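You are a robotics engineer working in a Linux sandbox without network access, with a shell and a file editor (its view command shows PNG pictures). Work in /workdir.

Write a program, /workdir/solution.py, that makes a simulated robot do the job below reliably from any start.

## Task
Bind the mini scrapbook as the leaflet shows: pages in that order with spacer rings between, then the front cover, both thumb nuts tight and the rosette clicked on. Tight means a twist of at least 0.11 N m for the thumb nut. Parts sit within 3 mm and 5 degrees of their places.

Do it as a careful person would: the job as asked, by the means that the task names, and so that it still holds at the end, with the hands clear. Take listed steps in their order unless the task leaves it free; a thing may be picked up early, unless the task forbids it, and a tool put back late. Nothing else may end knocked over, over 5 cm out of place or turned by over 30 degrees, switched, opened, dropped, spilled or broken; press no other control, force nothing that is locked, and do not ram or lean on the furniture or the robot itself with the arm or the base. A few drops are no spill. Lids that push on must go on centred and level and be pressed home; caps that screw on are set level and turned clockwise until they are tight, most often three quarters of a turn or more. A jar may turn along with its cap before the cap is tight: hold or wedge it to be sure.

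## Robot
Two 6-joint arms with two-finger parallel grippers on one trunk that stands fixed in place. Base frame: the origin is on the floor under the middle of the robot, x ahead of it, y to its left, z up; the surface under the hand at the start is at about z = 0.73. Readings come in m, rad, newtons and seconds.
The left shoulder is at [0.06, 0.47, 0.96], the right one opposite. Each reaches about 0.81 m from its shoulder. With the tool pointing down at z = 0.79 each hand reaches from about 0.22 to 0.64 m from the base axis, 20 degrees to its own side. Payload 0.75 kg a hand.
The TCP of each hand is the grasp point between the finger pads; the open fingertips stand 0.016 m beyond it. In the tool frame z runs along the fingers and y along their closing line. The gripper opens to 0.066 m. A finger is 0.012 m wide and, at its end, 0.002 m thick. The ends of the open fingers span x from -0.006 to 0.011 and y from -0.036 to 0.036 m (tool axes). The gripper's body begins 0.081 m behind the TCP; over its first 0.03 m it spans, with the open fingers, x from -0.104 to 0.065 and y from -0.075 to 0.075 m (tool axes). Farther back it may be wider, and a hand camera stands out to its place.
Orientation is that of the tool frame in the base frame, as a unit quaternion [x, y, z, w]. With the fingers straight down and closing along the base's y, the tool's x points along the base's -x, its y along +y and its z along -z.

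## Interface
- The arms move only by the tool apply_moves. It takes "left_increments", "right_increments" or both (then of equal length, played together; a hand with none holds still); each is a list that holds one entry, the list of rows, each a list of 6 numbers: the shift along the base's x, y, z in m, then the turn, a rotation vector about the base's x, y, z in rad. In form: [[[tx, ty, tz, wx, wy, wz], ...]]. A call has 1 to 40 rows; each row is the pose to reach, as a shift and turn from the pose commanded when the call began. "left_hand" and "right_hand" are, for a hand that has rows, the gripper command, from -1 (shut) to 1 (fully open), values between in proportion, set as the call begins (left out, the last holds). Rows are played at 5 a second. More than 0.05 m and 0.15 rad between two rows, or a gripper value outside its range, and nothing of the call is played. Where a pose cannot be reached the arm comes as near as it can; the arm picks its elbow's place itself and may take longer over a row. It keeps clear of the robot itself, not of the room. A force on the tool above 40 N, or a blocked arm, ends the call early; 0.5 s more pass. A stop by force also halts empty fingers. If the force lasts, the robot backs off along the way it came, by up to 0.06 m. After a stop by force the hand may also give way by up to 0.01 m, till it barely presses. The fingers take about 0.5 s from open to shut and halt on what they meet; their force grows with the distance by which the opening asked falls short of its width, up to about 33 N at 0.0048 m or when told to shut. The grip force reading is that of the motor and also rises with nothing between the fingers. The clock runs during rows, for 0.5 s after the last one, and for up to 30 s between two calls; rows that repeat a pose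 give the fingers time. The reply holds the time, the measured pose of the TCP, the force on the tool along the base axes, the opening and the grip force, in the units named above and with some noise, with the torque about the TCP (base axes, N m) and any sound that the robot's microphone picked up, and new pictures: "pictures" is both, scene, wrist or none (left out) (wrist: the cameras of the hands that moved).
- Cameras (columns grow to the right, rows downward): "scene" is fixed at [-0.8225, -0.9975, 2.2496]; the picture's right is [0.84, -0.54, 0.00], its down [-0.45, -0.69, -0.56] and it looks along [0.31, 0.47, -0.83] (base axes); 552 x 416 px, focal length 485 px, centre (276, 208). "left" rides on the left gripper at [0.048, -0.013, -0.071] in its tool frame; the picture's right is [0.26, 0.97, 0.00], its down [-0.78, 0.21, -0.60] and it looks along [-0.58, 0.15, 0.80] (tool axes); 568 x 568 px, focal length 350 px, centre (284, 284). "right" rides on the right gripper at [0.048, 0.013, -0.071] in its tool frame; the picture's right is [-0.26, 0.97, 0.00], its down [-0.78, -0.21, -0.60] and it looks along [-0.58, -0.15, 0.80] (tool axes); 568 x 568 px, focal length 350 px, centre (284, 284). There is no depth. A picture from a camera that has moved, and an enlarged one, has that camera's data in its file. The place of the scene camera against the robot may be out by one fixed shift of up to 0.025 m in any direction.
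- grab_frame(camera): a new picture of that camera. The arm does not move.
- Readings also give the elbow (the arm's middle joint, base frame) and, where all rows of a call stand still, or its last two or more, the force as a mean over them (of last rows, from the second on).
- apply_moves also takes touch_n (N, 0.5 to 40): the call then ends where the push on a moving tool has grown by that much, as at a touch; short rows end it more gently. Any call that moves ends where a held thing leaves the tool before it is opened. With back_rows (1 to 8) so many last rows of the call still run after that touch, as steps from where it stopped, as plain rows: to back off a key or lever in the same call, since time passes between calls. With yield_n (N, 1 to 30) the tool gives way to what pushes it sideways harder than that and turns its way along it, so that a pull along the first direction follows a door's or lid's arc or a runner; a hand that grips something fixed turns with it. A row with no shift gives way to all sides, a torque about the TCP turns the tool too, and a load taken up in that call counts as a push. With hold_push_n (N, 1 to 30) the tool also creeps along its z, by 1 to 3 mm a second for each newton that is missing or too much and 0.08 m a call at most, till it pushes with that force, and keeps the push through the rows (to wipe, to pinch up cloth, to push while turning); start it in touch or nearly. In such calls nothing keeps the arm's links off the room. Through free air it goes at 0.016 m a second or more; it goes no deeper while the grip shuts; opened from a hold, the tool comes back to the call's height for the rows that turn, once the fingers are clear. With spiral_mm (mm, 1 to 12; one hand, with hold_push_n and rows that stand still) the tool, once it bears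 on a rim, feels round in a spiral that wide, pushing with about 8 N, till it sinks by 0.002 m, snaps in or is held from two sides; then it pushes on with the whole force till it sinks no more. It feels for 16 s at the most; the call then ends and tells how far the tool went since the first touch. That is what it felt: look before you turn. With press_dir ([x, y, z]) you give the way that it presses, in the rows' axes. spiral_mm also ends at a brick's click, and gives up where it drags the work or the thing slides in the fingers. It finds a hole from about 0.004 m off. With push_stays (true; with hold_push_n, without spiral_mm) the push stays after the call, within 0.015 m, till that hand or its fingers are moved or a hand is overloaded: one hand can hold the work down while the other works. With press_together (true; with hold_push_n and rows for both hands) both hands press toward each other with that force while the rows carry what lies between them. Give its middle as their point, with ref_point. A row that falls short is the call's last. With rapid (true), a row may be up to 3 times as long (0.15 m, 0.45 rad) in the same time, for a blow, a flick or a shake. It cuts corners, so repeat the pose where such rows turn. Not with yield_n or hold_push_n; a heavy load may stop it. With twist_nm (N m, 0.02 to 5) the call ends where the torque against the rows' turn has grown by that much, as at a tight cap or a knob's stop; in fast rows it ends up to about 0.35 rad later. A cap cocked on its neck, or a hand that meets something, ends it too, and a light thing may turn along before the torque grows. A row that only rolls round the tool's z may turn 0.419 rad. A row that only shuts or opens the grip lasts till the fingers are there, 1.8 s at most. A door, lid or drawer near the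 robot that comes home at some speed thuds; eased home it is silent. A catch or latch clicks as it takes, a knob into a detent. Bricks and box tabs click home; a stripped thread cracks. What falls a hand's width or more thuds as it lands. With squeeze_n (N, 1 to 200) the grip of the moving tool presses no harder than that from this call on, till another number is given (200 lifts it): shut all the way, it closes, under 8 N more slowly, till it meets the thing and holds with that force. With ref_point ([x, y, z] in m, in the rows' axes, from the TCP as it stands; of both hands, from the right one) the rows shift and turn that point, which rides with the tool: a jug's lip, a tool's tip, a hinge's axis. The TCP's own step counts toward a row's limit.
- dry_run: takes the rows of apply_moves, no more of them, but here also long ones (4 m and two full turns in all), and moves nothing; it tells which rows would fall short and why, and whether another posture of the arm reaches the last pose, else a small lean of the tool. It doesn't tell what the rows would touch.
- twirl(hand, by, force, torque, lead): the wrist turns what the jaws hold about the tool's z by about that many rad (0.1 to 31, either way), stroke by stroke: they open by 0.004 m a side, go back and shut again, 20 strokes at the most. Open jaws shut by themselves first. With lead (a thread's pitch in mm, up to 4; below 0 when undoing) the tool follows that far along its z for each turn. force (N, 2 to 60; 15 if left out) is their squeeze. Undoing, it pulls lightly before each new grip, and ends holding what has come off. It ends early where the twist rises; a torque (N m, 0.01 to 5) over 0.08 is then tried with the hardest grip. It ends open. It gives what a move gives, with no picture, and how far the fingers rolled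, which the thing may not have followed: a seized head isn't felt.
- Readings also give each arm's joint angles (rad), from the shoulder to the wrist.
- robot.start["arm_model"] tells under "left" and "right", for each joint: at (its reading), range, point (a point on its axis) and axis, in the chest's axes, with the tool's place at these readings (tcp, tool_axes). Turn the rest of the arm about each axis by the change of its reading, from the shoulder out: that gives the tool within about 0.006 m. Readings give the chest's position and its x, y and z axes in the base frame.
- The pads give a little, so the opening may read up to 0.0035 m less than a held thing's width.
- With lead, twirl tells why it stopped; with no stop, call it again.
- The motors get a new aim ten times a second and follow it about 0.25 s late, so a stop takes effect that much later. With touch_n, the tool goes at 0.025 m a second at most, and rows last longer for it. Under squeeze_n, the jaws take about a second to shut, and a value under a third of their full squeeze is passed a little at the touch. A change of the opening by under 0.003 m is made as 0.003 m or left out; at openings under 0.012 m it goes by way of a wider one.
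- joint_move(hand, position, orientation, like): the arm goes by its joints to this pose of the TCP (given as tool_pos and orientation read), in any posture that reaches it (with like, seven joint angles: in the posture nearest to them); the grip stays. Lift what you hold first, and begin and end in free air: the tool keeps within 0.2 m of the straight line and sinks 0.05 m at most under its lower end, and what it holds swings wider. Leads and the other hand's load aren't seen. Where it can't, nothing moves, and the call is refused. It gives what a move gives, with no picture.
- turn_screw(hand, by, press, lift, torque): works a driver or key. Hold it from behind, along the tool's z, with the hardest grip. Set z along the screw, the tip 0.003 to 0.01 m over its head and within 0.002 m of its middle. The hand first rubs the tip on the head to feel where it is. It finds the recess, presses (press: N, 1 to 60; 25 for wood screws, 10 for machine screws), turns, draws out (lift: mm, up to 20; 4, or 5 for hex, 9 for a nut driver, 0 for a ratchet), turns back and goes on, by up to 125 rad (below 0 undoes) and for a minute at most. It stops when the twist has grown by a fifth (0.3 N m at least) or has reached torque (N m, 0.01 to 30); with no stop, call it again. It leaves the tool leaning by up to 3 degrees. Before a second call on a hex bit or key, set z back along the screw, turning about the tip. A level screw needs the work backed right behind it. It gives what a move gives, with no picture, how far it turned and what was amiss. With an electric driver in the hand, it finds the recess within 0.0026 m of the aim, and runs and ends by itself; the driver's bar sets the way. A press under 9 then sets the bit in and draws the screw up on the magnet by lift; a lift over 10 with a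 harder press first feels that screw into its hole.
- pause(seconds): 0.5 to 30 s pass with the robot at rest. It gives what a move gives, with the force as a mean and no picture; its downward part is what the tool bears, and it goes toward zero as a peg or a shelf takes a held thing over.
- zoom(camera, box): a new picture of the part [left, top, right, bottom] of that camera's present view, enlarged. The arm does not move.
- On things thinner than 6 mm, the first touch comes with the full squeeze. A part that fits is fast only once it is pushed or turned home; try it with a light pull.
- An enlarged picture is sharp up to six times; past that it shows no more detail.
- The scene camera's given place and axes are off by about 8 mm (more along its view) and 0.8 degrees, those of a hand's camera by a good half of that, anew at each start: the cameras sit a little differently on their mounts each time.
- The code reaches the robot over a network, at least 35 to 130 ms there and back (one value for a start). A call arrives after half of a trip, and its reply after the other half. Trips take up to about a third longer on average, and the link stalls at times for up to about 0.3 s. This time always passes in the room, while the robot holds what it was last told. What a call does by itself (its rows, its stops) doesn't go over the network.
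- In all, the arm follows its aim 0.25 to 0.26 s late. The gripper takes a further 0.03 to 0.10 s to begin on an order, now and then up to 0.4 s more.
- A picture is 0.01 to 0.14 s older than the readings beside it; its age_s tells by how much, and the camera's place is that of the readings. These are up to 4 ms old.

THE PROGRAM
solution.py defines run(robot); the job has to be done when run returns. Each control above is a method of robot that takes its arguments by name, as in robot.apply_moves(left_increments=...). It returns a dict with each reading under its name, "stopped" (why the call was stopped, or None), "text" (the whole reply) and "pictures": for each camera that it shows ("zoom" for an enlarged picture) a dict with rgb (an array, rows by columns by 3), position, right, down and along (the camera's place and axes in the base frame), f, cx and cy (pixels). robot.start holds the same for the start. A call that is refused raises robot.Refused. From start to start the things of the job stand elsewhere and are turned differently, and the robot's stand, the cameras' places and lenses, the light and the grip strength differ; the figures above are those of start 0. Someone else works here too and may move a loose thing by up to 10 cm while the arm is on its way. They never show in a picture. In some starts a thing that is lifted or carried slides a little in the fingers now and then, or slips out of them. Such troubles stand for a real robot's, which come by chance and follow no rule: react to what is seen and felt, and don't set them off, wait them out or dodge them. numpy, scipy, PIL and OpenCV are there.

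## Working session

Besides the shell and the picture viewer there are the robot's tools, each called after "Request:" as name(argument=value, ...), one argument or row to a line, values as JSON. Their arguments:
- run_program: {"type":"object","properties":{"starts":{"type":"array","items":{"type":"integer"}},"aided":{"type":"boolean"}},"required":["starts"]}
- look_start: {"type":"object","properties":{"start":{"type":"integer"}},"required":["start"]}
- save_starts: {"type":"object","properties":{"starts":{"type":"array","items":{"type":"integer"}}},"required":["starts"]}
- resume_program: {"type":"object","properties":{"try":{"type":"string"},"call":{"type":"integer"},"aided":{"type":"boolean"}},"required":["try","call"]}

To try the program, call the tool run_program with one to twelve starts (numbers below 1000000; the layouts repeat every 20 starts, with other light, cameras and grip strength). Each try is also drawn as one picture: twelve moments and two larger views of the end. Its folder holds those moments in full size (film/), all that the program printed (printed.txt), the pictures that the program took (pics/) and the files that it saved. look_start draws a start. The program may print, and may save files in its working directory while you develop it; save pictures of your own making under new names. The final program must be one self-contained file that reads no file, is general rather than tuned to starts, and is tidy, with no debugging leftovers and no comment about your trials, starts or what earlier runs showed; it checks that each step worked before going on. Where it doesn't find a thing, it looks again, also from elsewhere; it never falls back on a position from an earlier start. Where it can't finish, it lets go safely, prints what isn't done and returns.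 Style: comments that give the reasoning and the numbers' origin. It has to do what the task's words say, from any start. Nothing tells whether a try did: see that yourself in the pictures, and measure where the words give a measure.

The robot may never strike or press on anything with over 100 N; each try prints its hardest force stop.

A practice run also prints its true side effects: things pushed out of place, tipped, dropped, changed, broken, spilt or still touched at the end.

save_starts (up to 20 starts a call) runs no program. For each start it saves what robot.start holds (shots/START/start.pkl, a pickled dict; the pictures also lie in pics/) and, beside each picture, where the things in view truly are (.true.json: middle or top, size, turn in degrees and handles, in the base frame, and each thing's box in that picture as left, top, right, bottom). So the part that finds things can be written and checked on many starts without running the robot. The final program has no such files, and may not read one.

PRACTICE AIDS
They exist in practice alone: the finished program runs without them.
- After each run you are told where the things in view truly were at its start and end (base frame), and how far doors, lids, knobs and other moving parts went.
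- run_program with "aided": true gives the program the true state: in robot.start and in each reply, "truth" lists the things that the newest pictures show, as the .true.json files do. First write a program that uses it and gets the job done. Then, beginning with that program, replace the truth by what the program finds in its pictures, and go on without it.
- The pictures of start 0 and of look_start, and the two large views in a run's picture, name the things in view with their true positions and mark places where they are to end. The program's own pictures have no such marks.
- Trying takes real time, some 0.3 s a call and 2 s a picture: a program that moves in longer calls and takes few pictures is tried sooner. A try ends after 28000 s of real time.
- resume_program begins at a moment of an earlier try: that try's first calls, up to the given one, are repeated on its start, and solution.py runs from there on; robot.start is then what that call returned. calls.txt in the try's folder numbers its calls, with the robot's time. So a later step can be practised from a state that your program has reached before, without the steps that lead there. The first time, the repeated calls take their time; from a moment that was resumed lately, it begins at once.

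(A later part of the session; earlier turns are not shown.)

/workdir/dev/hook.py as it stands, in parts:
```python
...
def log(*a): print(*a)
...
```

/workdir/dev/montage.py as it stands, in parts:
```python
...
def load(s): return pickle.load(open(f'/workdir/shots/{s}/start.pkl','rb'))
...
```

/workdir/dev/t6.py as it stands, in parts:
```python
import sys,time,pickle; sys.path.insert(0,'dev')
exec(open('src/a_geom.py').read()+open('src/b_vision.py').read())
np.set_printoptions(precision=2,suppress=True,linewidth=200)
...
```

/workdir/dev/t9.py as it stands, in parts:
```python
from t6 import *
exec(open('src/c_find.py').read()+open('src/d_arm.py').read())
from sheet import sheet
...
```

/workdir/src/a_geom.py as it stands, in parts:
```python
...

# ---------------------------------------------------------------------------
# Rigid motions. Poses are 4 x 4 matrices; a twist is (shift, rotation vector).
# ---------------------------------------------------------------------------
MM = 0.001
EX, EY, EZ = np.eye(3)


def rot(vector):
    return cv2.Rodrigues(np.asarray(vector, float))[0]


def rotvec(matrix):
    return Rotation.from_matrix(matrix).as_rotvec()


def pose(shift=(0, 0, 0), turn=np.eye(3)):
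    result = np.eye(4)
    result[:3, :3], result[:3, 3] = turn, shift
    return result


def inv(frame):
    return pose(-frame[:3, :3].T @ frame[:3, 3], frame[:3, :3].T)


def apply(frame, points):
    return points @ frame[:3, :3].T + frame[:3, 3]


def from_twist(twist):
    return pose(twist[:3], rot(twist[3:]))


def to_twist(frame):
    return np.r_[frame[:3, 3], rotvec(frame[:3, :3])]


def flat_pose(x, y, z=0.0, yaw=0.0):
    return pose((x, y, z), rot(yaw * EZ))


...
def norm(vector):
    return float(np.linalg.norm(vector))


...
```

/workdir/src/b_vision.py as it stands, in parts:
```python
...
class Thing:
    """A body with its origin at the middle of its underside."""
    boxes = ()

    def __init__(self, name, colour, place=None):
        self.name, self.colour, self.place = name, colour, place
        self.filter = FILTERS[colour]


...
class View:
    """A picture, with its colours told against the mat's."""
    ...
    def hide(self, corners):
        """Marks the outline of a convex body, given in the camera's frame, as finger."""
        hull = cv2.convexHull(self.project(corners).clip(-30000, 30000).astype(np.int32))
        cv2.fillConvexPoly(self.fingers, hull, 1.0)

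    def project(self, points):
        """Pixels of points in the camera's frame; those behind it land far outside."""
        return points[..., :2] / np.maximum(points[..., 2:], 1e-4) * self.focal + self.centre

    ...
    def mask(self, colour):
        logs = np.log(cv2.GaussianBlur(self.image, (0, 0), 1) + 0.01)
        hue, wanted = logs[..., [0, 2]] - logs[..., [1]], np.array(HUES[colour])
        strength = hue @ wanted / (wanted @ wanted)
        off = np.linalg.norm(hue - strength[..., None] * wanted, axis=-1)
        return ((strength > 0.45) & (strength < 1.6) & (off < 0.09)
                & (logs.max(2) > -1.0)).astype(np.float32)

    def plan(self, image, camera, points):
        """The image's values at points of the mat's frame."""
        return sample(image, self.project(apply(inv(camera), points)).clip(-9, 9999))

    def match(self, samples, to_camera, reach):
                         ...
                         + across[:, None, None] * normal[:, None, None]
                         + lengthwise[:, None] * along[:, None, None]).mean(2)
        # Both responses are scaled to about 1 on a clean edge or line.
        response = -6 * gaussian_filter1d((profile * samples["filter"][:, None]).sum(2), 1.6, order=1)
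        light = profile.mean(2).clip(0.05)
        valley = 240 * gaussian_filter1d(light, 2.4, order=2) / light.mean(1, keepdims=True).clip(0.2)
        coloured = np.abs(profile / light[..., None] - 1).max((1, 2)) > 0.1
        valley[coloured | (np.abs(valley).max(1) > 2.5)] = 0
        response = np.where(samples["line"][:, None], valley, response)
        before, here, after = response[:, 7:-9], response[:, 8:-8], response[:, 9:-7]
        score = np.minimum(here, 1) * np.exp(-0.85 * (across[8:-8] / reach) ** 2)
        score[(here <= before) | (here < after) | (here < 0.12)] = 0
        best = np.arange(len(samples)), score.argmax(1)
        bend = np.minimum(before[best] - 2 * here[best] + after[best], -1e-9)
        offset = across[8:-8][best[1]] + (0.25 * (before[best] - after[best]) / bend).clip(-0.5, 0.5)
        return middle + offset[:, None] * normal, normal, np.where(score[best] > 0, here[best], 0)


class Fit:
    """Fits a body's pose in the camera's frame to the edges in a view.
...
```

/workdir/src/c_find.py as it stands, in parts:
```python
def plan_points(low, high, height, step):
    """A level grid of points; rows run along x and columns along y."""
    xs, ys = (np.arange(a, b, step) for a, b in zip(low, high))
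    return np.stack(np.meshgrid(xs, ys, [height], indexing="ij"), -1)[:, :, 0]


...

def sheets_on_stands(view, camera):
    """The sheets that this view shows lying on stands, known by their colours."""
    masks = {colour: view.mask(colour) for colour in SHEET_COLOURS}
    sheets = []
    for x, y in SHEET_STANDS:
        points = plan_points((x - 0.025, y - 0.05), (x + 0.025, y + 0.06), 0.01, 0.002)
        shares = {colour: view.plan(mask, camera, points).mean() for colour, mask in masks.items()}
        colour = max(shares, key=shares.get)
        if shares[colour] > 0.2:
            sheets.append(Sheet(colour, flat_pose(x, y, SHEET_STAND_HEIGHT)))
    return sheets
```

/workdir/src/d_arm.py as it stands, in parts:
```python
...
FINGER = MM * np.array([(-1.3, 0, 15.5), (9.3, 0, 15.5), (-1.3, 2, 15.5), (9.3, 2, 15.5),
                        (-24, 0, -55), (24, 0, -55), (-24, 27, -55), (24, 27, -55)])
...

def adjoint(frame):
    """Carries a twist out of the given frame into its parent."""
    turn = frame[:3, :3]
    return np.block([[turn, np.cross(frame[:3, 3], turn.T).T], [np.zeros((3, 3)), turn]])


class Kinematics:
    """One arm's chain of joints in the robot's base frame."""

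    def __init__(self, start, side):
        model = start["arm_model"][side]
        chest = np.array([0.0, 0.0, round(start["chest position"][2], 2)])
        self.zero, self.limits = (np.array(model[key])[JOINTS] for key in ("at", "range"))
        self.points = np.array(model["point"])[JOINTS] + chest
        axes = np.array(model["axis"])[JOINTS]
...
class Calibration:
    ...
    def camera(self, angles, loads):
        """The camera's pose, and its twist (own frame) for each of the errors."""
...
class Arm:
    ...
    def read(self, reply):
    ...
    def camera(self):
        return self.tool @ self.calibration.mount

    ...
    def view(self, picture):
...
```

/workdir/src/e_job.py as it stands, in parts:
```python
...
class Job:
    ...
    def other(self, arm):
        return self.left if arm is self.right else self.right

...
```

View /workdir/dev/a.png

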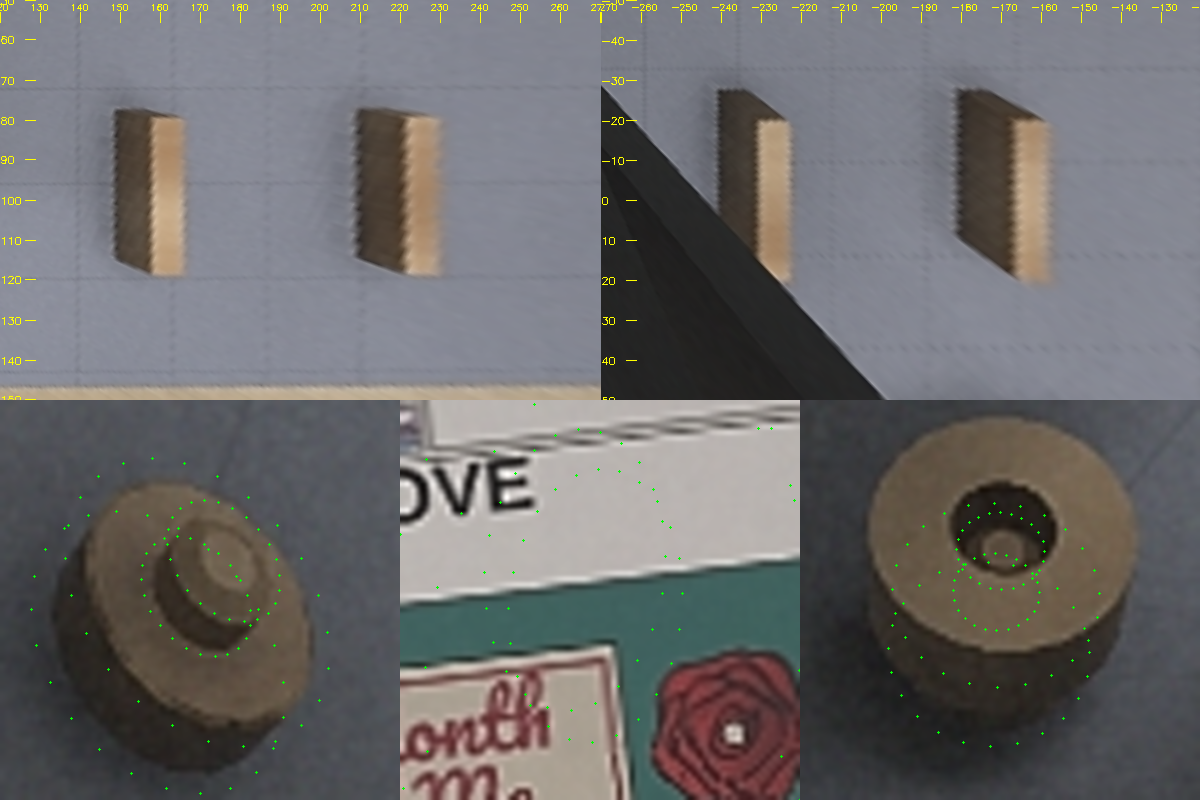

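```bash
cd /workdir; grep -h '!!' runs/01[1-9]*/printed.txt | cut -c1-420 | sort | uniq -c | head; grep -il "out of reach" runs/*/printed.txt; python3 - <<'E'
import pickle,numpy as np
s=pickle.load(open('shots/0/start.pkl','rb'))
m=s['arm_model']['right']
for k in m: print(k,m[k])
print([k for k in s])
E
grep -h -i -E "reach|short" runs/00[3-9]*/printed.txt | cut -c1-300 | sort | uniq -c | sort -rn | head
```

```text
      1 !! None time_s: 108.7 | left_tool_pos: [0.3274, 0.3593, 0.9199] | left_orientation: [0.193, 0.981, -0.016, -0.007] | left_ft_force: [1.8, -0.9, -1.1] | left_moment: [0.0, -0.01, 0.02] | left_gripper_width: 0.066 | left_grasp_force: 0.1 | left_joint angles: [0.37, -0.103, 0.0, 2.178, 0.038, 1.073, -0.038] | left_elbow: [0.0
      1 !! None time_s: 110.6 | left_tool_pos: [0.3274, 0.3593, 0.9199] | left_orientation: [0.193, 0.981, -0.016, -0.007] | left_ft_force: [0.8, -0.7, -1.1] | left_moment: [0.02, 0.0, 0.03] | left_gripper_width: 0.066 | left_grasp_force: 0.1 | left_joint angles: [0.37, -0.103, 0.0, 2.178, 0.038, 1.073, -0.038] | left_elbow: [0.08
      1 !! None time_s: 111.6 | left_tool_pos: [0.3274, 0.3593, 0.92] | left_orientation: [0.193, 0.981, -0.016, -0.007] | left_ft_force: [1.8, -0.6, -1.2] | left_moment: [0.01, -0.01, 0.0] | left_gripper_width: 0.066 | left_grasp_force: 0.2 | left_joint angles: [0.37, -0.103, 0.0, 2.178, 0.038, 1.073, -0.038] | left_elbow: [0.086
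      1 !! None time_s: 112.3 | left_tool_pos: [0.3274, 0.3593, 0.92] | left_orientation: [0.193, 0.981, -0.016, -0.007] | left_ft_force: [2.3, -1.1, -1.0] | left_moment: [-0.03, 0.0, 0.01] | left_gripper_width: 0.066 | left_grasp_force: 0.0 | left_joint angles: [0.37, -0.103, 0.0, 2.178, 0.038, 1.073, -0.038] | left_elbow: [0.086
      1 !! None time_s: 113.2 | left_tool_pos: [0.3274, 0.3593, 0.92] | left_orientation: [0.193, 0.981, -0.016, -0.006] | left_ft_force: [1.2, -0.2, -1.1] | left_moment: [-0.02, 0.0, 0.03] | left_gripper_width: 0.066 | left_grasp_force: 0.0 | left_joint angles: [0.37, -0.103, 0.0, 2.178, 0.038, 1.073, -0.038] | left_elbow: [0.086
      1 !! None time_s: 114.0 | left_tool_pos: [0.3274, 0.3593, 0.9201] | left_orientation: [0.193, 0.981, -0.016, -0.006] | left_ft_force: [1.5, -0.3, -0.8] | left_moment: [0.05, 0.0, -0.01] | left_gripper_width: 0.066 | left_grasp_force: 0.1 | left_joint angles: [0.37, -0.103, 0.0, 2.178, 0.038, 1.073, -0.038] | left_elbow: [0.0
      1 !! None time_s: 114.8 | left_tool_pos: [0.3274, 0.3593, 0.9201] | left_orientation: [0.193, 0.981, -0.016, -0.006] | left_ft_force: [1.7, -1.2, -0.6] | left_moment: [-0.01, -0.02, 0.01] | left_gripper_width: 0.066 | left_grasp_force: 0.1 | left_joint angles: [0.37, -0.103, 0.0, 2.178, 0.038, 1.073, -0.038] | left_elbow: [0
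      2 !! stopped in row 5 (right hand): the held thing left the tool; the commanded pose is now the measured one ['stopped in row 5 (right hand): the held thing left the tool; the commanded pose is now the measured one']
runs/003_start0/printed.txt
at [0.72379, 0.19321, 0.0, 1.47341, -0.00017, 1.48685, 0.72065]
range [[-3.05433, 3.05433], [-1.81514, 1.22173], [0.0, 0.0], [0.03491, 3.10669], [-3.05433, 3.05433], [-1.8326, 2.19911], [-3.05433, 3.05433]]
point [[0.06, -0.47, -0.0481], [0.06, -0.47, 0.0], [0.06, -0.47, 0.0], [0.147, -0.3931, 0.283], [0.2961, -0.2613, 0.2638], [0.3707, -0.1954, 0.2543], [0.3698, -0.1962, 0.1495]]
axis [[0.0, 0.0, 1.0], [-0.6623, 0.7493, 0.0], [0.0, 0.0, 0.0], [-0.6623, 0.7493, 0.0], [0.7458, 0.6592, -0.0957], [-0.6623, 0.7493, -0.0002], [-0.0088, -0.008, -0.9999]]
slides [False, False, False, False, False, False, False]
tcp [0.369, -0.197, 0.0545]
tool_axes [[-1.0, -0.0023, 0.008], [-0.0024, 1.0, -0.0079], [-0.008, -0.008, -0.9999]]
['stopped', 'text', 'time_s', 'left_tool_pos', 'left_orientation', 'left_ft_force', 'left_moment', 'left_gripper_width', 'left_grasp_force', 'left_joint angles', 'left_elbow', 'right_tool_pos', 'right_orientation', 'right_ft_force', 'right_moment', 'right_gripper_width', 'right_grasp_force', 'right_joint angles', 'right_elbow', 'chest position', 'chest axes', 'pictures', 'arm_model']
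      1 left hand out of reach, approached as far as the arm can: row 9 (row 9: the arm is stretched; short by 0.018 m and 0.035 rad)
```

```bash
cd /workdir; grep -h -B3 -A3 -i "reach" runs/018_start0/printed.txt | cut -c1-400 | head -30; grep -c '' runs/018_start0/printed.txt; tail -25 runs/018_start0/printed.txt | cut -c1-200; grep -h '!!' runs/016_start0/printed.txt runs/018_start0/printed.txt | tail -2 | rev | cut -c1-300 | rev
```

```text
20
0.048 7 12 closed 0.0576 9.8 [ 0.67 -0.04 -1.29  0.17 -0.2   0.03]
   lifted 0.0576 10.1 [('photo ', [0.432, -0.221, 0.791], -90.0, 1)]
0.048 5 12 closed 0.0576 9.6 [-0.85 -0.09  0.02  0.18 -0.   -0.09]
   lifted 0.0576 9.8 [('photo ', [0.431, -0.222, 0.79], -89.0, 1)]
0.048 3.5 12 closed 0.0576 9.8 [ 1.15 -0.65 -0.06  0.08 -0.51 -0.38]
   lifted 0.0576 9.6 [('photo ', [0.431, -0.221, 0.789], -91.0, 1)]
0.045 7 12 closed 0.0576 10.3 [ 0.86 -0.77  0.62  0.22 -0.42 -0.11]
   lifted 0.0576 9.2 [('photo ', [0.432, -0.222, 0.791], -90.0, 1)]
0.048 7 20 closed 0.0576 19.8 [ 1.59 -0.01 -0.29  0.63 -0.7  -0.02]
   lifted 0.0576 19.3 [('photo ', [0.432, -0.223, 0.789], -90.0, 1)]
0.052 5 20 closed 0.0576 20.1 [ 1.08  0.97  0.42  0.65 -0.54  0.03]
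   lifted 0.0576 20.0 [('photo ', [0.433, -0.224, 0.791], -89.0, 1)]
0.056 5 20 closed 0.0576 18.8 [ 0.5   1.27  0.52  0.99 -0.37 -0.02]
   lifted 0.0576 18.9 [('photo ', [0.433, -0.224, 0.791], -89.0, 1)]
0.056 5 33 closed 0.0572 32.9 [-0.21 -0.21 -1.09  0.74 -0.18  0.28]
TEXT stopped in row 5 (right hand): the held thing left the tool; the commanded pose is now the measured one
!! stopped in row 5 (right hand): the held thing left the tool; the commanded pose is now the measured one ['stopped in row 5 (right hand): the held thing left the tool; the commanded pose is now the 
   lifted 0.0 23.5 [('photo ', [0.433, -0.223, 0.759], -89.0, 0)]
0.03 5 20 closed 0.0572 19.0 [-0.06 -0.48 -0.28 -0.03 -0.16 -0.21]
   lifted 0.0572 18.9 [('photo ', [0.434, -0.231, 0.798], -90.0, 1)]bash: rev: command not found
bash: rev: command not found
```

```bash
cd /workdir; grep -E "^(load|lifted|up|closed)" runs/019_start0/printed.txt | head -36 | cut -c1-110; grep -A14 -m2 "^load" runs/019_start0/printed.txt | cut -c1-80 | tail -32
```

```text
load 7.614103570064591 e [-1.62  0.42 -4.74  8.47  0.04 -9.2 ]
closed 0.0576 15.6 [ 1.12  0.43 -0.99  0.29 -0.7  -0.04]
lifted 0.0576 [ 1.41  0.06  1.89 -0.01 -0.41 -0.01]
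load 10.262701545297702 e [  4.19  -7.16 -18.56  -2.58   0.94   2.78]
up [-0.83 -2.18  3.52  0.19 -0.37  0.26]
load 4.416937194538115 e [  2.17   1.7    4.82  20.22  -4.95 -11.56]
closed 0.0128 33.1 [ 0.2   0.35  0.97  0.31 -0.05 -0.37]
lifted 0.0128 [-1.21 -1.79 -1.68 -0.18  0.33 -0.06]
load 10.178360466415128 e [  1.02  -5.01 -21.2    3.11   8.18  -0.12]
up [-1.52 -2.64  1.85  0.16 -0.16  0.22]
load 4.957104409488203 e [-1.08 -7.58  9.39 -1.7  -2.23  4.75]
closed 0.0132 32.6 [-1.06  1.24  0.34  0.11  0.51  0.37]
lifted 0.0128 [-0.8   1.2  -1.51  0.23  0.01  0.29]
load 10.146616683439152 e [ 2.56 -7.61 -7.61 -2.17 -8.22  7.86]
up [-2.56  1.49  0.85  0.06 -0.12 -0.01]
load 9.101517424505328 e [-1.34 -3.33 -4.72  3.69 -1.63 -2.53]
closed 0.0576 15.8 [ 0.23 -0.3   0.59 -0.06 -0.43  0.04]
lifted 0.0576 [-1.12  1.1   0.98 -0.13  0.09 -0.31]
load 10.091862798910118 e [  2.74  -2.51 -19.31  -0.27   3.4    5.19]
up [-2.24  2.48  1.25  0.11 -0.06 -0.32]
load 5.722892456696679 e [  1.98  -3.    -0.7  -13.33  -0.37  17.03]
closed 0.0128 32.4 [-0.78  0.23 -0.43 -0.09  0.09  0.01]
lifted 0.0128 [-1.35 -0.3  -1.61  0.26 -0.17 -0.03]
load 10.147279809108987 e [  1.02  -8.32  -7.44   2.42 -11.47   2.01]
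up [-2.38 -0.72  1.73  0.22  0.12 -0.12]
load 5.234653524966232 e [ 3.66  4.35  0.06 12.32 -8.27 -0.74]
closed 0.0132 33.0 [-0.93  0.19 -0.35  0.18  0.11 -0.14]
lifted 0.0132 [ 0.69 -1.39 -0.85 -0.21 -0.53 -0.16]
load 10.173103972401005 e [  5.78  -4.69 -20.99  -4.44  -3.65   4.42]
up [ 0.06 -2.4   3.05 -0.05 -0.02  0.13]
load 6.114250740004451 e [-2.74 -2.48  0.87  4.73  0.41 -3.13]
closed 0.0576 15.4 [ 1.55  0.06 -1.25  0.77 -0.51 -0.05]
lifted 0.0576 [ 1.51 -0.73  0.47  0.05 -0.65  0.15]
load 10.208680920338217 e [  6.39   1.78 -39.19  -6.16  10.34  15.55]
up [-0.53 -2.65  1.8   0.12 -0.31  0.24]
load 5.801183746148016 e [  7.16  -9.28   6.25 -17.55  -3.99  23.39]
load 7.614103570064591 e [-1.62  0.42 -4.74  8.47  0.04 -9.2 ]
   desc [ 0.01  0.01 35.53] -0.0 [0.6 0.1 3.5]
   desc [-1.16 -0.33 21.84] 0.2 [-3.2 -1.5  4.7]
   desc [-0.9  -0.37 10.78] 0.1 [-1.8 -2.   5.1]
   desc [-0.99 -0.65  4.44] 0.2 [-2.6 -1.8  3.9]
   desc [-1.6  -0.7   1.52] 0.2 [-3.7 -1.9  4.4]
   desc [-1.84 -0.99  0.41] 0.2 [-4.5 -2.8  4.8]
   desc [-0.77 -0.71 -0.28] -0.0 [-3.  -1.8  3.8]
   desc [-0.32  0.1  -0.88] 0.2 [-3.2 -1.4  4.5]
closed 0.0576 15.6 [ 1.12  0.43 -0.99  0.29 -0.7  -0.04]
lifted 0.0576 [ 1.41  0.06  1.89 -0.01 -0.41 -0.01]
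load 10.262701545297702 e [  4.19  -7.16 -18.56  -2.58   0.94   2.78]
   desc [-0.1  -3.23 24.08] -0.2 [-11.7 -11.6   1.6]
   desc [-0.26 -0.87 22.76] 0.4 [-10.1  -9.3   2.8]
   desc [ 0.57 -0.13 22.72] 0.1 [-6.3 -6.9  1.8]
   desc [ 1.58  1.   19.09] -0.1 [4.6 3.1 3.7]
   desc [ 1.77  1.41 17.93] -0.2 [3.4 1.9 2.8]
   desc [ 0.61  1.27 14.98] -0.1 [-1.6 -3.2  1.7]
   desc [-0.69  0.39  9.98] 0.1 [-7.2 -6.8  1.8]
   desc [-1.03 -0.07  6.72] -0.1 [-3.9 -3.9  3.2]
   desc [-1.44 -0.7   4.29] -0.1 [-6.2 -6.2  2. ]
   desc [-1.69 -0.83  2.86] 0.5 [-9.5 -8.5  2.2]
   desc [1.2  0.1  1.56] -0.0 [2.3 0.9 2.3]
   desc [-0.66  0.22  1.44] 0.1 [-13.   -9.9   1.4]
   desc [-0.85  0.55  1.68] 0.1 [-1.5 -1.9  2.2]
   desc [-0.9   0.55  1.58] 0.1 [-4.9 -2.3  2.1]
```

```bash
cd /workdir; cp -r src dev/src_old; python3 - <<'E'
s=open('src/b_vision.py').read()
i=s.index('# ---------------------------------------------------------------------------\n# Pictures')
pictures=s[i:]
kit='''# ---------------------------------------------------------------------------
# The kit. Everything is told in the mat's frame: origin at the middle of its top,
# y along its length, z up. Sizes were measured in pictures of the kit.
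# ---------------------------------------------------------------------------
MAT_HEIGHT = 0.748
MAT_HALF = np.array([0.153, 0.389])
MAT_THICKNESS = 0.018
GRID = 0.025
JIG = np.array([0.045, -0.005, 0.0])
SHEET_HALF_WIDTH, SHEET, RING = 0.029, 0.003, 0.006
HOLES = np.array([[-0.019, 0.056, 0.0], [0.019, 0.056, 0.0]])
POST_RADIUS, POST_TOP = 0.0025, 0.060
STUD, STUD_RADIUS, STUD_HEIGHT = np.array([0.0, -0.048, SHEET]), 0.0022, 0.004
SHEET_STANDS = [(x, y) for y in (-0.2, 0.19) for x in (-0.1, 0.0, 0.1)]
RING_STANDS = [(x, y) for y in (-0.32, 0.32) for x in (-0.1, -0.05, 0.0, 0.05, 0.1)]
SHEET_STAND_HEIGHT, RING_STAND_HEIGHT = 0.007, 0.006

# The leaflet's order, from the back cover up.
PAGE_ORDER = ("pink", "yellow", "green", "blue", "purple")
SHEET_COLOURS = PAGE_ORDER + ("teal",)

# Hues as (log R/G, log B/G) against the grey mat, which cancels light and colour cast.
HUES = {
    "wood": (0.19, -0.29), "yellow": (0.19, -0.80), "blue": (-0.29, 0.28),
    "teal": (-0.39, -0.06), "pink": (0.42, 0.04), "purple": (0.27, 0.37),
    "green": (-0.28, -0.41), "red": (0.69, -0.01),
}


def hue_filter(colour):
    """RGB weights that give 0 on anything grey, shadows included, and 1 on this colour."""
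    rgb = np.exp([HUES[colour][0], 0.0, HUES[colour][1]])
    weights = (rgb - rgb.mean()) / rgb.max()
    return weights / (weights @ weights)


BRIGHTNESS = np.full(3, 0.5)
ANY_CHANGE = np.zeros(3)
FILTERS = {colour: hue_filter(colour) for colour in HUES}

# One sample of an edge: its middle, its extent, the way out of the body, the RGB
# weights that fall across it, how far it is trusted, and whether it is a thin dark line.
EDGE = np.dtype([("at", float, 3), ("along", float, 3), ("out", float, 3),
                 ("filter", float, 3), ("trust", float), ("line", bool)])


def edge_samples(at, along, out, weights=ANY_CHANGE, trust=1.0, line=False):
    samples = np.zeros(len(at), EDGE)
    for field, value in zip(EDGE.names, (at, along, out, weights, trust, line)):
        samples[field] = value
    return samples


def segment(start, end, out, weights=ANY_CHANGE, step=0.005, **more):
    start, end = np.asarray(start, float), np.asarray(end, float)
    count = max(1, round(norm(end - start) / step))
    share = 0.04 + 0.92 * (np.arange(count) + 0.5) / count
    return edge_samples(start + np.outer(share, end - start), 0.9 * (end - start) / count,
                        out, weights, **more)


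def circle(centre, radius, weights=ANY_CHANGE, count=24, **more):
    angle = (np.arange(count) + 0.5) * 2 * np.pi / count
    out = np.c_[np.cos(angle), np.sin(angle), np.zeros(count)]
    return edge_samples(centre + radius * out, np.cross(EZ, out) * 2.5 * radius / count,
                        out, weights, **more)


def facing(samples, eye):
    return ((eye - samples["at"]) * samples["out"]).sum(1) > 0


def near_side(samples, eye):
    return samples[facing(samples, eye)]


def far_side(samples, eye):
    return samples[~facing(samples, eye)]


def rectangle(low, high, height, weights):
    (x0, y0), (x1, y1) = low[:2], high[:2]
    corners = np.array([[x0, y0, height], [x1, y0, height], [x1, y1, height], [x0, y1, height]])
    return np.concatenate([segment(corners[i], corners[(i + 1) % 4], out, weights)
                           for i, out in enumerate((-EY, EX, EY, -EX))])


def top_rim(samples, eye):
    """A rim that faces the camera only borders the body's own side, so it counts less."""
    samples["trust"][facing(samples, eye)] = 0.3
    return samples


def flanks(foot, radius, height, eye, step=0.002):
    """The two outlines of an upright cylinder."""
    toward = (eye - foot) * [1, 1, 0]
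    distance = max(norm(toward), 1.01 * radius)
    toward, share = toward / distance, radius / distance
    outs = [share * toward + side * np.sqrt(1 - share ** 2) * np.cross(EZ, toward)
            for side in (-1, 1)]
    return np.concatenate([segment(foot + radius * out, foot + radius * out + height * EZ,
                                   out, step=step) for out in outs])


def pin(top, radius, length, eye):
    """A post's or the stud's end, whose chamfer takes 1 mm off the radius."""
    return np.concatenate([flanks(top - length * EZ, radius, length - 1.5 * MM, eye, 1.2 * MM),
                           circle(top, radius - MM, count=12)])


def box(centre, half_x, half_y, bottom, top):
    x, y = centre[:2]
    return np.array([(x - half_x, y - half_y, bottom), (x + half_x, y + half_y, top)])


class Thing:
    """A body with its origin at the middle of its underside; no place means not known."""
    boxes = ()

    def __init__(self, name, colour, place=None):
        self.name, self.colour, self.place = name, colour, place
        self.filter = FILTERS[colour]


class Mat(Thing):
    """The mat with its grid, the jig's four blocks and the stands."""

    def __init__(self):
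        super().__init__("mat", "wood", np.eye(4))
        self.blocks = [box(JIG + way * np.array(at), *half, 0, 0.009) for way in (-1, 1) for at, half in
                       (((0.0345, 0, 0), (0.0045, 0.0106)), ((0, 0.073, 0), (0.0234, 0.0045)))]
        self.boxes = (self.blocks + [box(at, 0.004, 0.004, 0, RING_STAND_HEIGHT) for at in RING_STANDS]
                      + [box((x, y + bar), 0.02, 0.004, 0, SHEET_STAND_HEIGHT)
                         for x, y in SHEET_STANDS for bar in (-0.0275, 0.037)])
        faint = dict(step=0.0125, trust=0.7, line=True)
        self.grid = np.concatenate(
            [segment((x, -0.4, 0), (x, 0.4, 0), EX, **faint) for x in GRID * np.arange(-5, 6)]
            + [segment((-0.16, y, 0), (0.16, y, 0), EY, **faint) for y in GRID * np.arange(-15, 16)])

    def edges(self, eye):
        parts = [self.grid]
        for low, high in self.blocks:
            parts += [far_side(rectangle(low, high, high[2], self.filter), eye),
                      near_side(rectangle(low, high, 0.0, self.filter), eye)]
        return np.concatenate(parts)


class BackCover(Thing):
    """Lies loose in the jig, with about 1 mm of play, and bears the two posts."""

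    def __init__(self):
        super().__init__("back cover", "teal", pose(JIG))
        self.boxes = [box((0, 0), 0.0285, 0.0672, 0, SHEET)]
        self.boxes += [box(hole, 0.001, 0.001, 0, POST_TOP - MM) for hole in HOLES]

    def edges(self, eye):
        return np.concatenate([pin(hole + POST_TOP * EZ, POST_RADIUS, 0.018, eye) for hole in HOLES])


class Sheet(Thing):
    """A page or the front cover: 3 mm board with two holes; a page bears a photo 6 mm high."""
    turns = np.radians(np.arange(0, 360, 6))
    width, opening, squeeze = 2 * SHEET_HALF_WIDTH, 0.066, 16
    key, depth = HOLES.mean(0), 5 * MM

    def __init__(self, colour):
        self.is_cover = colour == "teal"
        super().__init__("front cover" if self.is_cover else colour + " page", colour)
        self.boxes = [box((0, 0), SHEET_HALF_WIDTH, 0.0675, 0, SHEET)]
        if not self.is_cover:
            self.boxes = [box((0, 0.005), SHEET_HALF_WIDTH, 0.0625, 0, SHEET),
                          box((0, -0.0255), 0.02, 0.026, SHEET, SHEET + RING)]

    def edges(self, eye):
        parts = [top_rim(rectangle(*self.boxes[0], SHEET, self.filter), eye)]
        parts += [circle(hole + SHEET * EZ, 0.0032, count=12) for hole in HOLES]
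        if self.is_cover:
            parts.append(pin(STUD + STUD_HEIGHT * EZ, STUD_RADIUS, STUD_HEIGHT, eye))
        return np.concatenate(parts)

    def footprint(self, points):
        """Weights for its colour in a plan view: plain round the holes, none around it."""
        low, high = self.boxes[0][:, :2]
        outside = np.maximum(low - points, points - high).max(-1)
        picture = (np.abs(points[..., 0]) < 0.02) & (np.abs(points[..., 1] + 0.025 * (not self.is_cover)) < 0.03)
        inner = ((outside < 0) & ~picture) * (1.0 + (points[..., 1] > 0.045))
        outer = (outside > 0) & (outside < 0.012)
        return inner / inner.sum() - outer / outer.sum()


class Disc(Thing):
    """A short upright cylinder with a hole, whose side runs from `foot` to `top`."""
    turns = (0.0,)
    key = np.zeros(3)

    def __init__(self, name, colour, place=None):
        super().__init__(name, colour, place)
        self.width = 2 * self.radius
        self.opening = self.width + 0.02
        self.boxes = [box((0, 0), 0.7 * self.radius, 0.7 * self.radius, self.foot, self.top - 0.2 * MM)]

    def edges(self, eye):
        return np.concatenate([
            circle(self.top * EZ, self.radius), circle(self.top * EZ, self.bore, count=12),
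            flanks(self.foot * EZ, self.radius, self.top - self.foot, eye),
            near_side(circle(self.foot * EZ, self.radius, trust=0.3), eye)])

    def footprint(self, points):
        away = np.linalg.norm(points, axis=-1) - self.radius
        inner, outer = away < -MM, (away > 4 * MM) & (away < 9 * MM)
        return inner / inner.sum() - 0.7 * outer / outer.sum()


class Ring(Disc):
    radius, foot, top, bore = 0.0075, 0.0, RING, 0.003
    depth, squeeze = 5 * MM, 30

    def __init__(self, place):
        super().__init__("spacer ring", "wood", place)


class Nut(Disc):
    """A 16-sided brass nut on a collar 3 mm high."""
    radius, foot, top, bore = 0.0089, 0.003, 0.011, 0.0027
    depth, squeeze = 5 * MM, 30

    def __init__(self):
        super().__init__("thumb nut", "yellow")


class Rosette(Disc):
    """A rose on a brass socket; its ragged outline averages to a circle 12 mm up."""
    radius, foot, top = 0.0145, 0.006, 0.014
    depth, squeeze = 7 * MM, 30

    def __init__(self):
        super().__init__("rosette", "red")

    def edges(self, eye):
        return circle(0.012 * EZ, self.radius, self.filter, 48)


def visible_edges(things, eye, others=()):
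    """The things' edge samples in the mat's frame, less those that any body hides."""
    parts = []
    for thing in things:
        samples = thing.edges(apply(inv(thing.place), eye))
        samples["at"] = apply(thing.place, samples["at"])
        for field in ("along", "out"):
            samples[field] = samples[field] @ thing.place[:3, :3].T
        parts.append(samples)
    samples = np.concatenate(parts)
    # Grid lines are so faint that they need 4 mm of clear mat around them.
    margin = np.where(samples["line"], 0.004, -0.0002)[:, None]
    seen = np.ones(len(samples), bool)
    for thing in (*things, *others):
        local = inv(thing.place)
        start = apply(local, samples["at"])
        ray = apply(local, eye) - start + 1e-9
        for low, high in thing.boxes:
            one, two = (low - margin - start) / ray, (high + margin - start) / ray
            enter, leave = np.minimum(one, two).max(1), np.maximum(one, two).min(1)
            seen &= ~((enter < leave) & (leave > 1e-3) & (enter < 1))
    return samples[seen]


'''
pictures=pictures.replace('''        response = np.where(samples["line"][:, None], valley, response)
''','''        # Where the ground may have any colour, any change counts; logarithms even out the shade.
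        change = gaussian_filter1d(np.log(profile + 0.12), 1.8, axis=1, order=1)
        change = 9 * np.linalg.norm(change - 0.5 * change.mean(2, keepdims=True), axis=2)
        response = np.where(samples["filter"].any(1)[:, None], response, change)
        response = np.where(samples["line"][:, None], valley, response)
''')
open('src/b_vision.py','w').write(kit+pictures)

s=open('src/c_find.py').read()
i=s.index('def sheets_on_stands')
s=s[:i]+'''def sheets_on_stands(view, camera):
    """The places of the sheets that this view shows lying on stands, by their colours."""
    masks = {colour: view.mask(colour) for colour in SHEET_COLOURS}
    places = {}
    for x, y in SHEET_STANDS:
        points = plan_points((x - 0.025, y - 0.05), (x + 0.025, y + 0.06), 0.01, 0.002)
        shares = {colour: view.plan(mask, camera, points).mean() for colour, mask in masks.items()}
        colour = max(shares, key=shares.get)
        if shares[colour] > 0.2:
            places[colour] = flat_pose(x, y, SHEET_STAND_HEIGHT)
    return places


def likely_places(view, camera, thing):
    """Level poses at which the thing's colour and footprint show, the likeliest first."""
    step, height = thing.width / 20 + 0.5 * MM, thing.boxes[0][:, 2].mean()
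    points = plan_points(-MAT_HALF - 0.03, MAT_HALF + 0.03, height, step)
    seen = view.plan(view.mask(thing.colour), camera, points)
    half = step * int((np.abs(thing.boxes[0]).max() + 0.025) / step)
    around = plan_points((-half, -half), (half + step / 2,) * 2, 0.0, step)
    best, turns = np.zeros(seen.shape), np.zeros(seen.shape)
    for turn in thing.turns:
        response = cv2.filter2D(seen, -1, thing.footprint((around @ rot(turn * EZ))[..., :2]))
        turns[response > best] = turn
        best = np.maximum(best, response)
    size = 2 * int(thing.width / step / 2) + 1
    peaks = (best > 0.2) & (best == cv2.dilate(best, np.ones((size, size))))
    return [flat_pose(*points[peaks][index, :2], 0.0, turns[peaks][index])
            for index in np.argsort(-best[peaks])]


def locate(view, camera, thing, others, doubt):
    """Fits a thing near its place, and gives the pose and the share of its edges found.

    The columns of `doubt` are twists in the thing's frame, one deviation each.
    """
    middle = np.r_[thing.boxes[0].mean(0)]
    scale = view.focal / norm(apply(thing.place, middle) - camera[:3, 3])
    # The search narrows from 2.5 deviations to what the thing's shape is good for.
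    last = max(3, scale * thing.roughness)
    first = max(2.5 * scale * np.abs(doubt[:3]).max(), last)
    reaches = np.geomspace(first, last, 2 + int(np.log(first / last) / 0.4))
    fit = Fit(view, lambda eye: visible_edges([thing], eye, others), inv(camera),
              adjoint(thing.place) @ doubt, reaches)
    return camera @ fit.pose @ thing.place, fit.support * min(fit.count / 16, 1)


'''
open('src/c_find.py','w').write(s)
s=open('src/b_vision.py').read()
s=s.replace('''    boxes = ()

    def __init__(self, name, colour, place=None):
        self.name''','''    boxes = ()
    roughness = 0.8 * MM

    def __init__(self, name, colour, place=None):
        self.name''').replace('''    depth, squeeze = 7 * MM, 30
''','''    depth, squeeze = 7 * MM, 30
    roughness = 6 * MM
''')
open('src/b_vision.py','w').write(s)
s=open('src/d_arm.py').read()
i=s.index('def adjoint'); j=s.index('class Kinematics')
adj=s[i:j]; open('src/d_arm.py','w').write(s[:i]+s[j:])
s=open('src/a_geom.py').read()
s=s.replace('def flat_pose',adj+'def flat_pose'); open('src/a_geom.py','w').write(s)
E
cat > dev/off.py <<'E'
import pickle,numpy as np,sys,time,types,glob
_g={}; exec(''.join(open(f).read() for f in sorted(glob.glob('/workdir/src/[a-d]_*.py'))),_g); globals().update({k:v for k,v in _g.items() if not k.startswith('__')})
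np.set_printoptions(precision=1, suppress=True, linewidth=220)
def V(p):
    v=View(dict(rgb=p['rgb'],f=p['f'],cx=p['c'][0]+.5,cy=p['c'][1]+.5),p['grey']); mount=inv(p['tool'])@p['cam']; margin=1.5*MM
    for side in (-1, 1):
        corners = np.array([(x + (margin if x > 0 else -margin), side * (p['width'] / 2 + y + (margin if y else -margin)), z + margin * (z > 0)) for x, y, z in FINGER])
        v.hide(apply(inv(mount), corners))
    return v
def draw(v,cam,thing,place,others=(),col=(0,255,0),im=None):
    im=v.rgb[...,::-1].copy() if im is None else im; old=thing.place; thing.place=place
    for q in v.project(apply(inv(cam),visible_edges([thing],cam[:3,3],others)['at'])):
        if abs(q).max()<9999: cv2.circle(im,tuple(np.round(q*16).astype(int)),16,col,-1,cv2.LINE_AA,4)
    thing.place=old; return im
def tw(a,b): return to_twist(inv(a)@b)*np.r_[[1e3]*3,[57.3]*3]
E
cat > dev/t15.py <<'E'
exec(open('/workdir/dev/off.py').read())
P=pickle.load(open('runs/019_start0/pics.pkl','rb'))
mat=Mat(); back=BackCover(); book=[]; n=0; cols=list(SHEET_COLOURS); D=lambda *a: np.diag(np.array(a,float)*np.r_[[1e-3]*3,[1/57.3]*3])
for k,p in enumerate(P):
    v=V(p); cam=p['cam']; tag=p['tag']; t0=time.time()
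    if tag=='pre':
        th=Sheet(cols[n//3]) if n%3==0 else Ring(None); n+=1; th.place=p['place']
        q,s=locate(v,cam,th,[mat],D(2,2,.5,1,1,2)); r='%s %.2f %s'%(th.name,s,tw(th.place,q))
    elif tag in('hover','hoverz','in'):
        th.place=p['tool']@p['held']; L=inv(p['held']); pad=pose([.0035,0,.010])
        q,s=locate(v,cam,th,[],adjoint(L@pad)@D(2,.2,2,.5,6,.5)); r='%.2f %s'%(s,tw(pose(th.key,L[:3,:3]),inv(th.place)@q@pose(th.key,L[:3,:3])))
        if tag!='in':
            th.place=q; q,s=locate(v,cam,back,[mat,th]+book,adjoint(pose(HOLES.mean(0)))@D(1.2,1.2,.2,.1,.1,.7)); r+=' posts %.2f %s'%(s,tw(back.place@pose(HOLES.mean(0)),q@pose(HOLES.mean(0)))[[0,1,5]])
    else:
        th.place=p['seat']; q,s=locate(v,cam,th,[mat,back]+book,D(1.5,1.5,2,2,2,1.5)); r='%.2f %s'%(s,tw(th.place,q))
        if isinstance(th,Ring):
            o=Ring(th.place@pose([-.038*np.sign(th.place[0,3]-JIG[0]),0,0])); q,s=locate(v,cam,o,[mat,back,th]+book,D(1.5,1.5,2,2,2,1.5)); r+=' other(%s) %.2f'%('there' if n%3==0 else 'absent',s)
        book.append(th)
        q,s=locate(v,cam,back,[mat]+book,adjoint(pose(HOLES.mean(0)))@D(1.2,1.2,.2,.1,.1,.7)); r+=' posts %.2f %s'%(s,tw(back.place@pose(HOLES.mean(0)),q@pose(HOLES.mean(0)))[[0,1,5]])
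    print(k,p['side'][0],tag,r)
print(time.time()-t0)
E
python3 dev/t15.py
```

```text
0 r pre pink page 1.00 [ 0.  -0.  -0.3 -0.1  0.1 -0. ]
1 r hover 0.76 [-0.6  0.1 -0.  -0.3  0.  -0.6] posts 0.00 [-0. -0.  0.]
2 r in 0.90 [-0.7  0.   0.3  0.2 -0.5 -0.4]
3 r after 0.88 [-1.5 -0.3  1.9 -0.   5.2 -0.9] posts 0.95 [-0.1 -0.  -0.1]
4 r pre spacer ring 0.97 [ 0.  -0.1  0.1  0.3 -0.2 -0. ]
5 r hover 0.10 [ 4.8  0.1  3.6  0.   9.1 -0. ] posts 0.94 [-0.   0.1  0.1]
6 r hoverz 0.25 [ 2.3  0.3 -0.7 -0.  17.1 -0. ] posts 0.96 [-0.1  0.1  0.1]
7 r in 1.00 [ 0.1  0.  -0.3  0.   0.1 -0. ]
8 r after 0.83 [ 0.1  1.   2.5  0.1  2.4 -0. ] other(absent) 0.09 posts 0.96 [-0.7 -0.3  0.3]
9 l pre spacer ring 0.98 [ 0.5 -0.3  0.2 -0.2 -0.2 -0. ]
10 l hover 0.69 [ 0.1 -0.1  0.9 -0.  -0.2  0. ] posts 0.94 [-0.3 -0.3  0.4]
11 l hoverz 0.94 [ 0.5 -0.2  0.2 -0.1  0.1  0.1] posts 0.95 [-0.3 -0.2 -0. ]
12 l in 1.00 [ 0.5 -0.2  0.1 -0.1  0.1  0.1]
13 l after 0.85 [-0.7 -0.2 -0.5  0.1 -0.8 -0. ] other(there) 0.90 posts 0.91 [-1.1 -0.1  0.6]
14 l pre yellow page 0.97 [ 0.  -0.2 -0.3 -0.1  0.   0.1]
15 l hover 0.88 [ 0.1 -0.3  0.6  0.1 -0.1 -0.2] posts 0.89 [-0.7  0.3  0.8]
16 l in 0.91 [-0.1 -0.3  0.9 -0.3 -0.1 -0. ]
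17 l after 0.97 [-0.7  0.3 -0.4 -0.2  0.1 -0.2] posts 0.94 [-0.4  0.3  0.1]
18 l pre spacer ring 0.97 [ 0.  -0.   0.1 -0.3 -0.2  0. ]
19 l hover 0.93 [-0.9 -0.1  0.8 -0.  -0.1  0. ] posts 0.91 [-0.2  0.3  0.4]
20 l hoverz 0.93 [-0.6 -0.2  0.3  0.   0.2  0. ] posts 0.90 [-0.4  0.7  0.1]
21 l in 0.86 [-0.7 -0.1  0.4 -0.1  0.1  0. ]
22 l after 0.93 [-0.6 -0.2 -0.5 -0.3 -0.4  0. ] other(absent) 0.12 posts 0.88 [-0.4 -0.1  0.4]
23 r pre spacer ring 0.94 [ 0.1  0.1  0.   0.2 -0.1  0. ]
24 r hover 1.00 [ 0.1  0.  -0.2 -0.   0.3  0. ] posts 0.97 [-0.4  0.3  0.6]
25 r hoverz 0.01 [ 5.5 -0.1 -1.9  0.1 24.3 -0.1] posts 0.98 [-0.4  0.3  0.4]
26 r in 0.98 [ 0.3  0.1 -0.7  0.1  0.4 -0. ]
27 r after 0.92 [-0.1 -0.7 -0.3  0.2 -0.5  0. ] other(there) 0.83 posts 0.94 [-0.3 -0.1  0.5]
28 r pre green page 1.00 [-0.  -0.1 -0.3 -0.1  0.1  0. ]
29 r hover 0.84 [ 0.2 -0.1 -0.1 -0.1  0.2  0.3] posts 0.00 [ 0. -0.  0.]
30 r in 0.86 [ 0.1  0.   0.2  0.1 -0.4  0.5]
31 r after 0.84 [-0.9 -0.4 -1.2 -0.1  0.3 -0.4] posts 0.94 [-0.1 -0.3  0.2]
32 r pre spacer ring 0.99 [ 0.1  0.3 -0.  -0.  -0.1  0. ]
33 r hover 1.00 [ 0.3  0.1  1.1 -0.1  0.1  0. ] posts 0.99 [-0.3 -0.4  0.6]
34 r hoverz 0.07 [-8.7  0.7 10.4 -0.3 -0.9 -0. ] posts 0.96 [-0.3 -0.4  0.4]
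35 r in 0.05 [ 5.4 -0.   0.3  0.1 23.1 -0. ]
36 r after 0.85 [-0.6  0.1 -0.4  0.3 -0.4 -0. ] other(absent) 0.15 posts 0.95 [-0.4 -0.4  0.3]
37 l pre spacer ring 0.98 [ 0.3 -0.1 -0.1 -0.  -0.1  0. ]
38 l hover 0.81 [ 0.1 -0.2  2.  -0.1  0.   0.1] posts 0.90 [-0.2 -0.4  0.5]
39 l hoverz 0.93 [ 0.4 -0.2  1.4 -0.1  0.   0.1] posts 0.93 [-0.1 -0.2 -0. ]
40 l in 1.00 [ 0.5 -0.2  1.3 -0.1  0.1  0.1]
41 l after 0.92 [-0.4 -0.7  0.  -0.6 -0.6  0. ] other(there) 0.95 posts 0.94 [ 0.1 -0.5  0. ]
42 l pre blue page 1.00 [-0.1  0.1 -0.2 -0.  -0.  -0. ]
43 l hover 0.71 [ 1.5 -0.2 -0.   0.1 -0.4  0.3] posts 0.91 [ 0.3 -0.4  0.1]
44 l in 0.88 [-0.5 -0.3  0.5  0.2 -0.3  0.2]
45 l after 0.89 [-1.8 -0.7 -0.7 -0.1  0.1 -0.6] posts 0.95 [-0.5 -0.3  0.6]
46 l pre spacer ring 1.00 [ 0.2  0.  -0.1  0.1  0.1 -0. ]
47 l hover 0.86 [-0.6 -0.1  1.  -0.1  0.3  0. ] posts 0.93 [-0.3 -0.6  0.7]
48 l hoverz 0.93 [-0.2 -0.2  0.3 -0.1  0.5  0. ] posts 0.95 [-0.3 -0.4 -0. ]
49 l in 1.00 [ 0.1 -0.2  1.2 -0.1  0.3  0. ]
50 l after 0.93 [-1.   0.2 -0.1 -0.4 -0.5 -0. ] other(absent) 0.12 posts 0.88 [-0.3 -0.   0.7]
51 r pre spacer ring 0.95 [-0.1  0.3 -0.  -0.1 -0.1  0. ]
52 r hover 0.94 [ 0.1  0.   1.  -0.   0.   0. ] posts 0.95 [-0.5 -0.   0.5]
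53 r hoverz 0.10 [ 0.9 -0.2 -4.9 -0.  17.7  0. ] posts 0.96 [-0.4  0.1  0.5]
54 r in 0.93 [ 0.3  0.1  0.8 -0.2  0.5  0.1]
55 r after 0.90 [-0.6 -0.6 -0.6  0.3 -0.4 -0. ] other(there) 0.86 posts 0.94 [-0.7 -0.3  0.5]
56 r pre purple page 1.00 [ 0.2  0.5 -0.7 -0.   0.1  0. ]
57 r hover 0.98 [-0.   0.  -0.2 -1.  -2.2 -0.7] posts 0.00 [-0. -0.  0.]
58 r in 0.57 [ 4.9 -1.6 -9.6 -0.6 -0.1 -3. ]
59 r after 0.92 [-0.6 -0.4 -1.2 -0.1  0.2 -0.3] posts 0.94 [-0.5 -0.2 -0.1]
60 r pre spacer ring 0.99 [ 0.1  0.2 -0.2  0.1  0.3  0. ]
61 r hover 1.00 [ 0.1  0.1  1.5 -0.  -0.2  0. ] posts 0.96 [-0.5 -0.3  0.1]
62 r hoverz 0.00 [ -7.   -0.  -10.5  -0.    6.7   0. ] posts 0.98 [-0.5 -0.3  0. ]
63 r in 1.00 [ 0.3  0.1  1.1 -0.2  0.3  0.1]
64 r after 0.95 [ 0.   0.4 -0.5  0.4 -0.5  0. ] other(absent) 0.21 posts 0.88 [ 0.   0.1 -0.3]
65 l pre spacer ring 0.99 [ 0.3 -0.4  0.   0.   0.  -0. ]
66 l hover 0.93 [-0.4 -0.1  0.7 -0.   0.1  0. ] posts 0.83 [ 0.3  0.2 -0.1]
67 l hoverz 0.86 [-0.  -0.2  0.1 -0.   0.4  0. ] posts 0.90 [ 0.4 -0.  -0. ]
68 l in 1.00 [ 0.1 -0.2 -0.1 -0.   0.4  0. ]
69 l after 0.77 [-0.7 -0.3 -0.9 -1.1 -0.7 -0. ] other(there) 0.88 posts 0.78 [-0.2  0.  -0.2]
70 l pre front cover 0.95 [ 0.  -0.2 -0.4 -0.1 -0.   0.1]
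71 l hover 0.44 [ 4.1  0.7 -9.2 -1.5 -1.6 -1.3] posts 0.94 [-0.1  0.4 -0.1]
72 l in 0.85 [-0.6 -0.2  1.1  0.2 -0.4 -0.3]
73 l after 0.89 [-0.6 -0.2 -1.1 -0.3 -0.2  0.1] posts 0.94 [-0.3  0.3 -0.2]
0.03267526626586914
```

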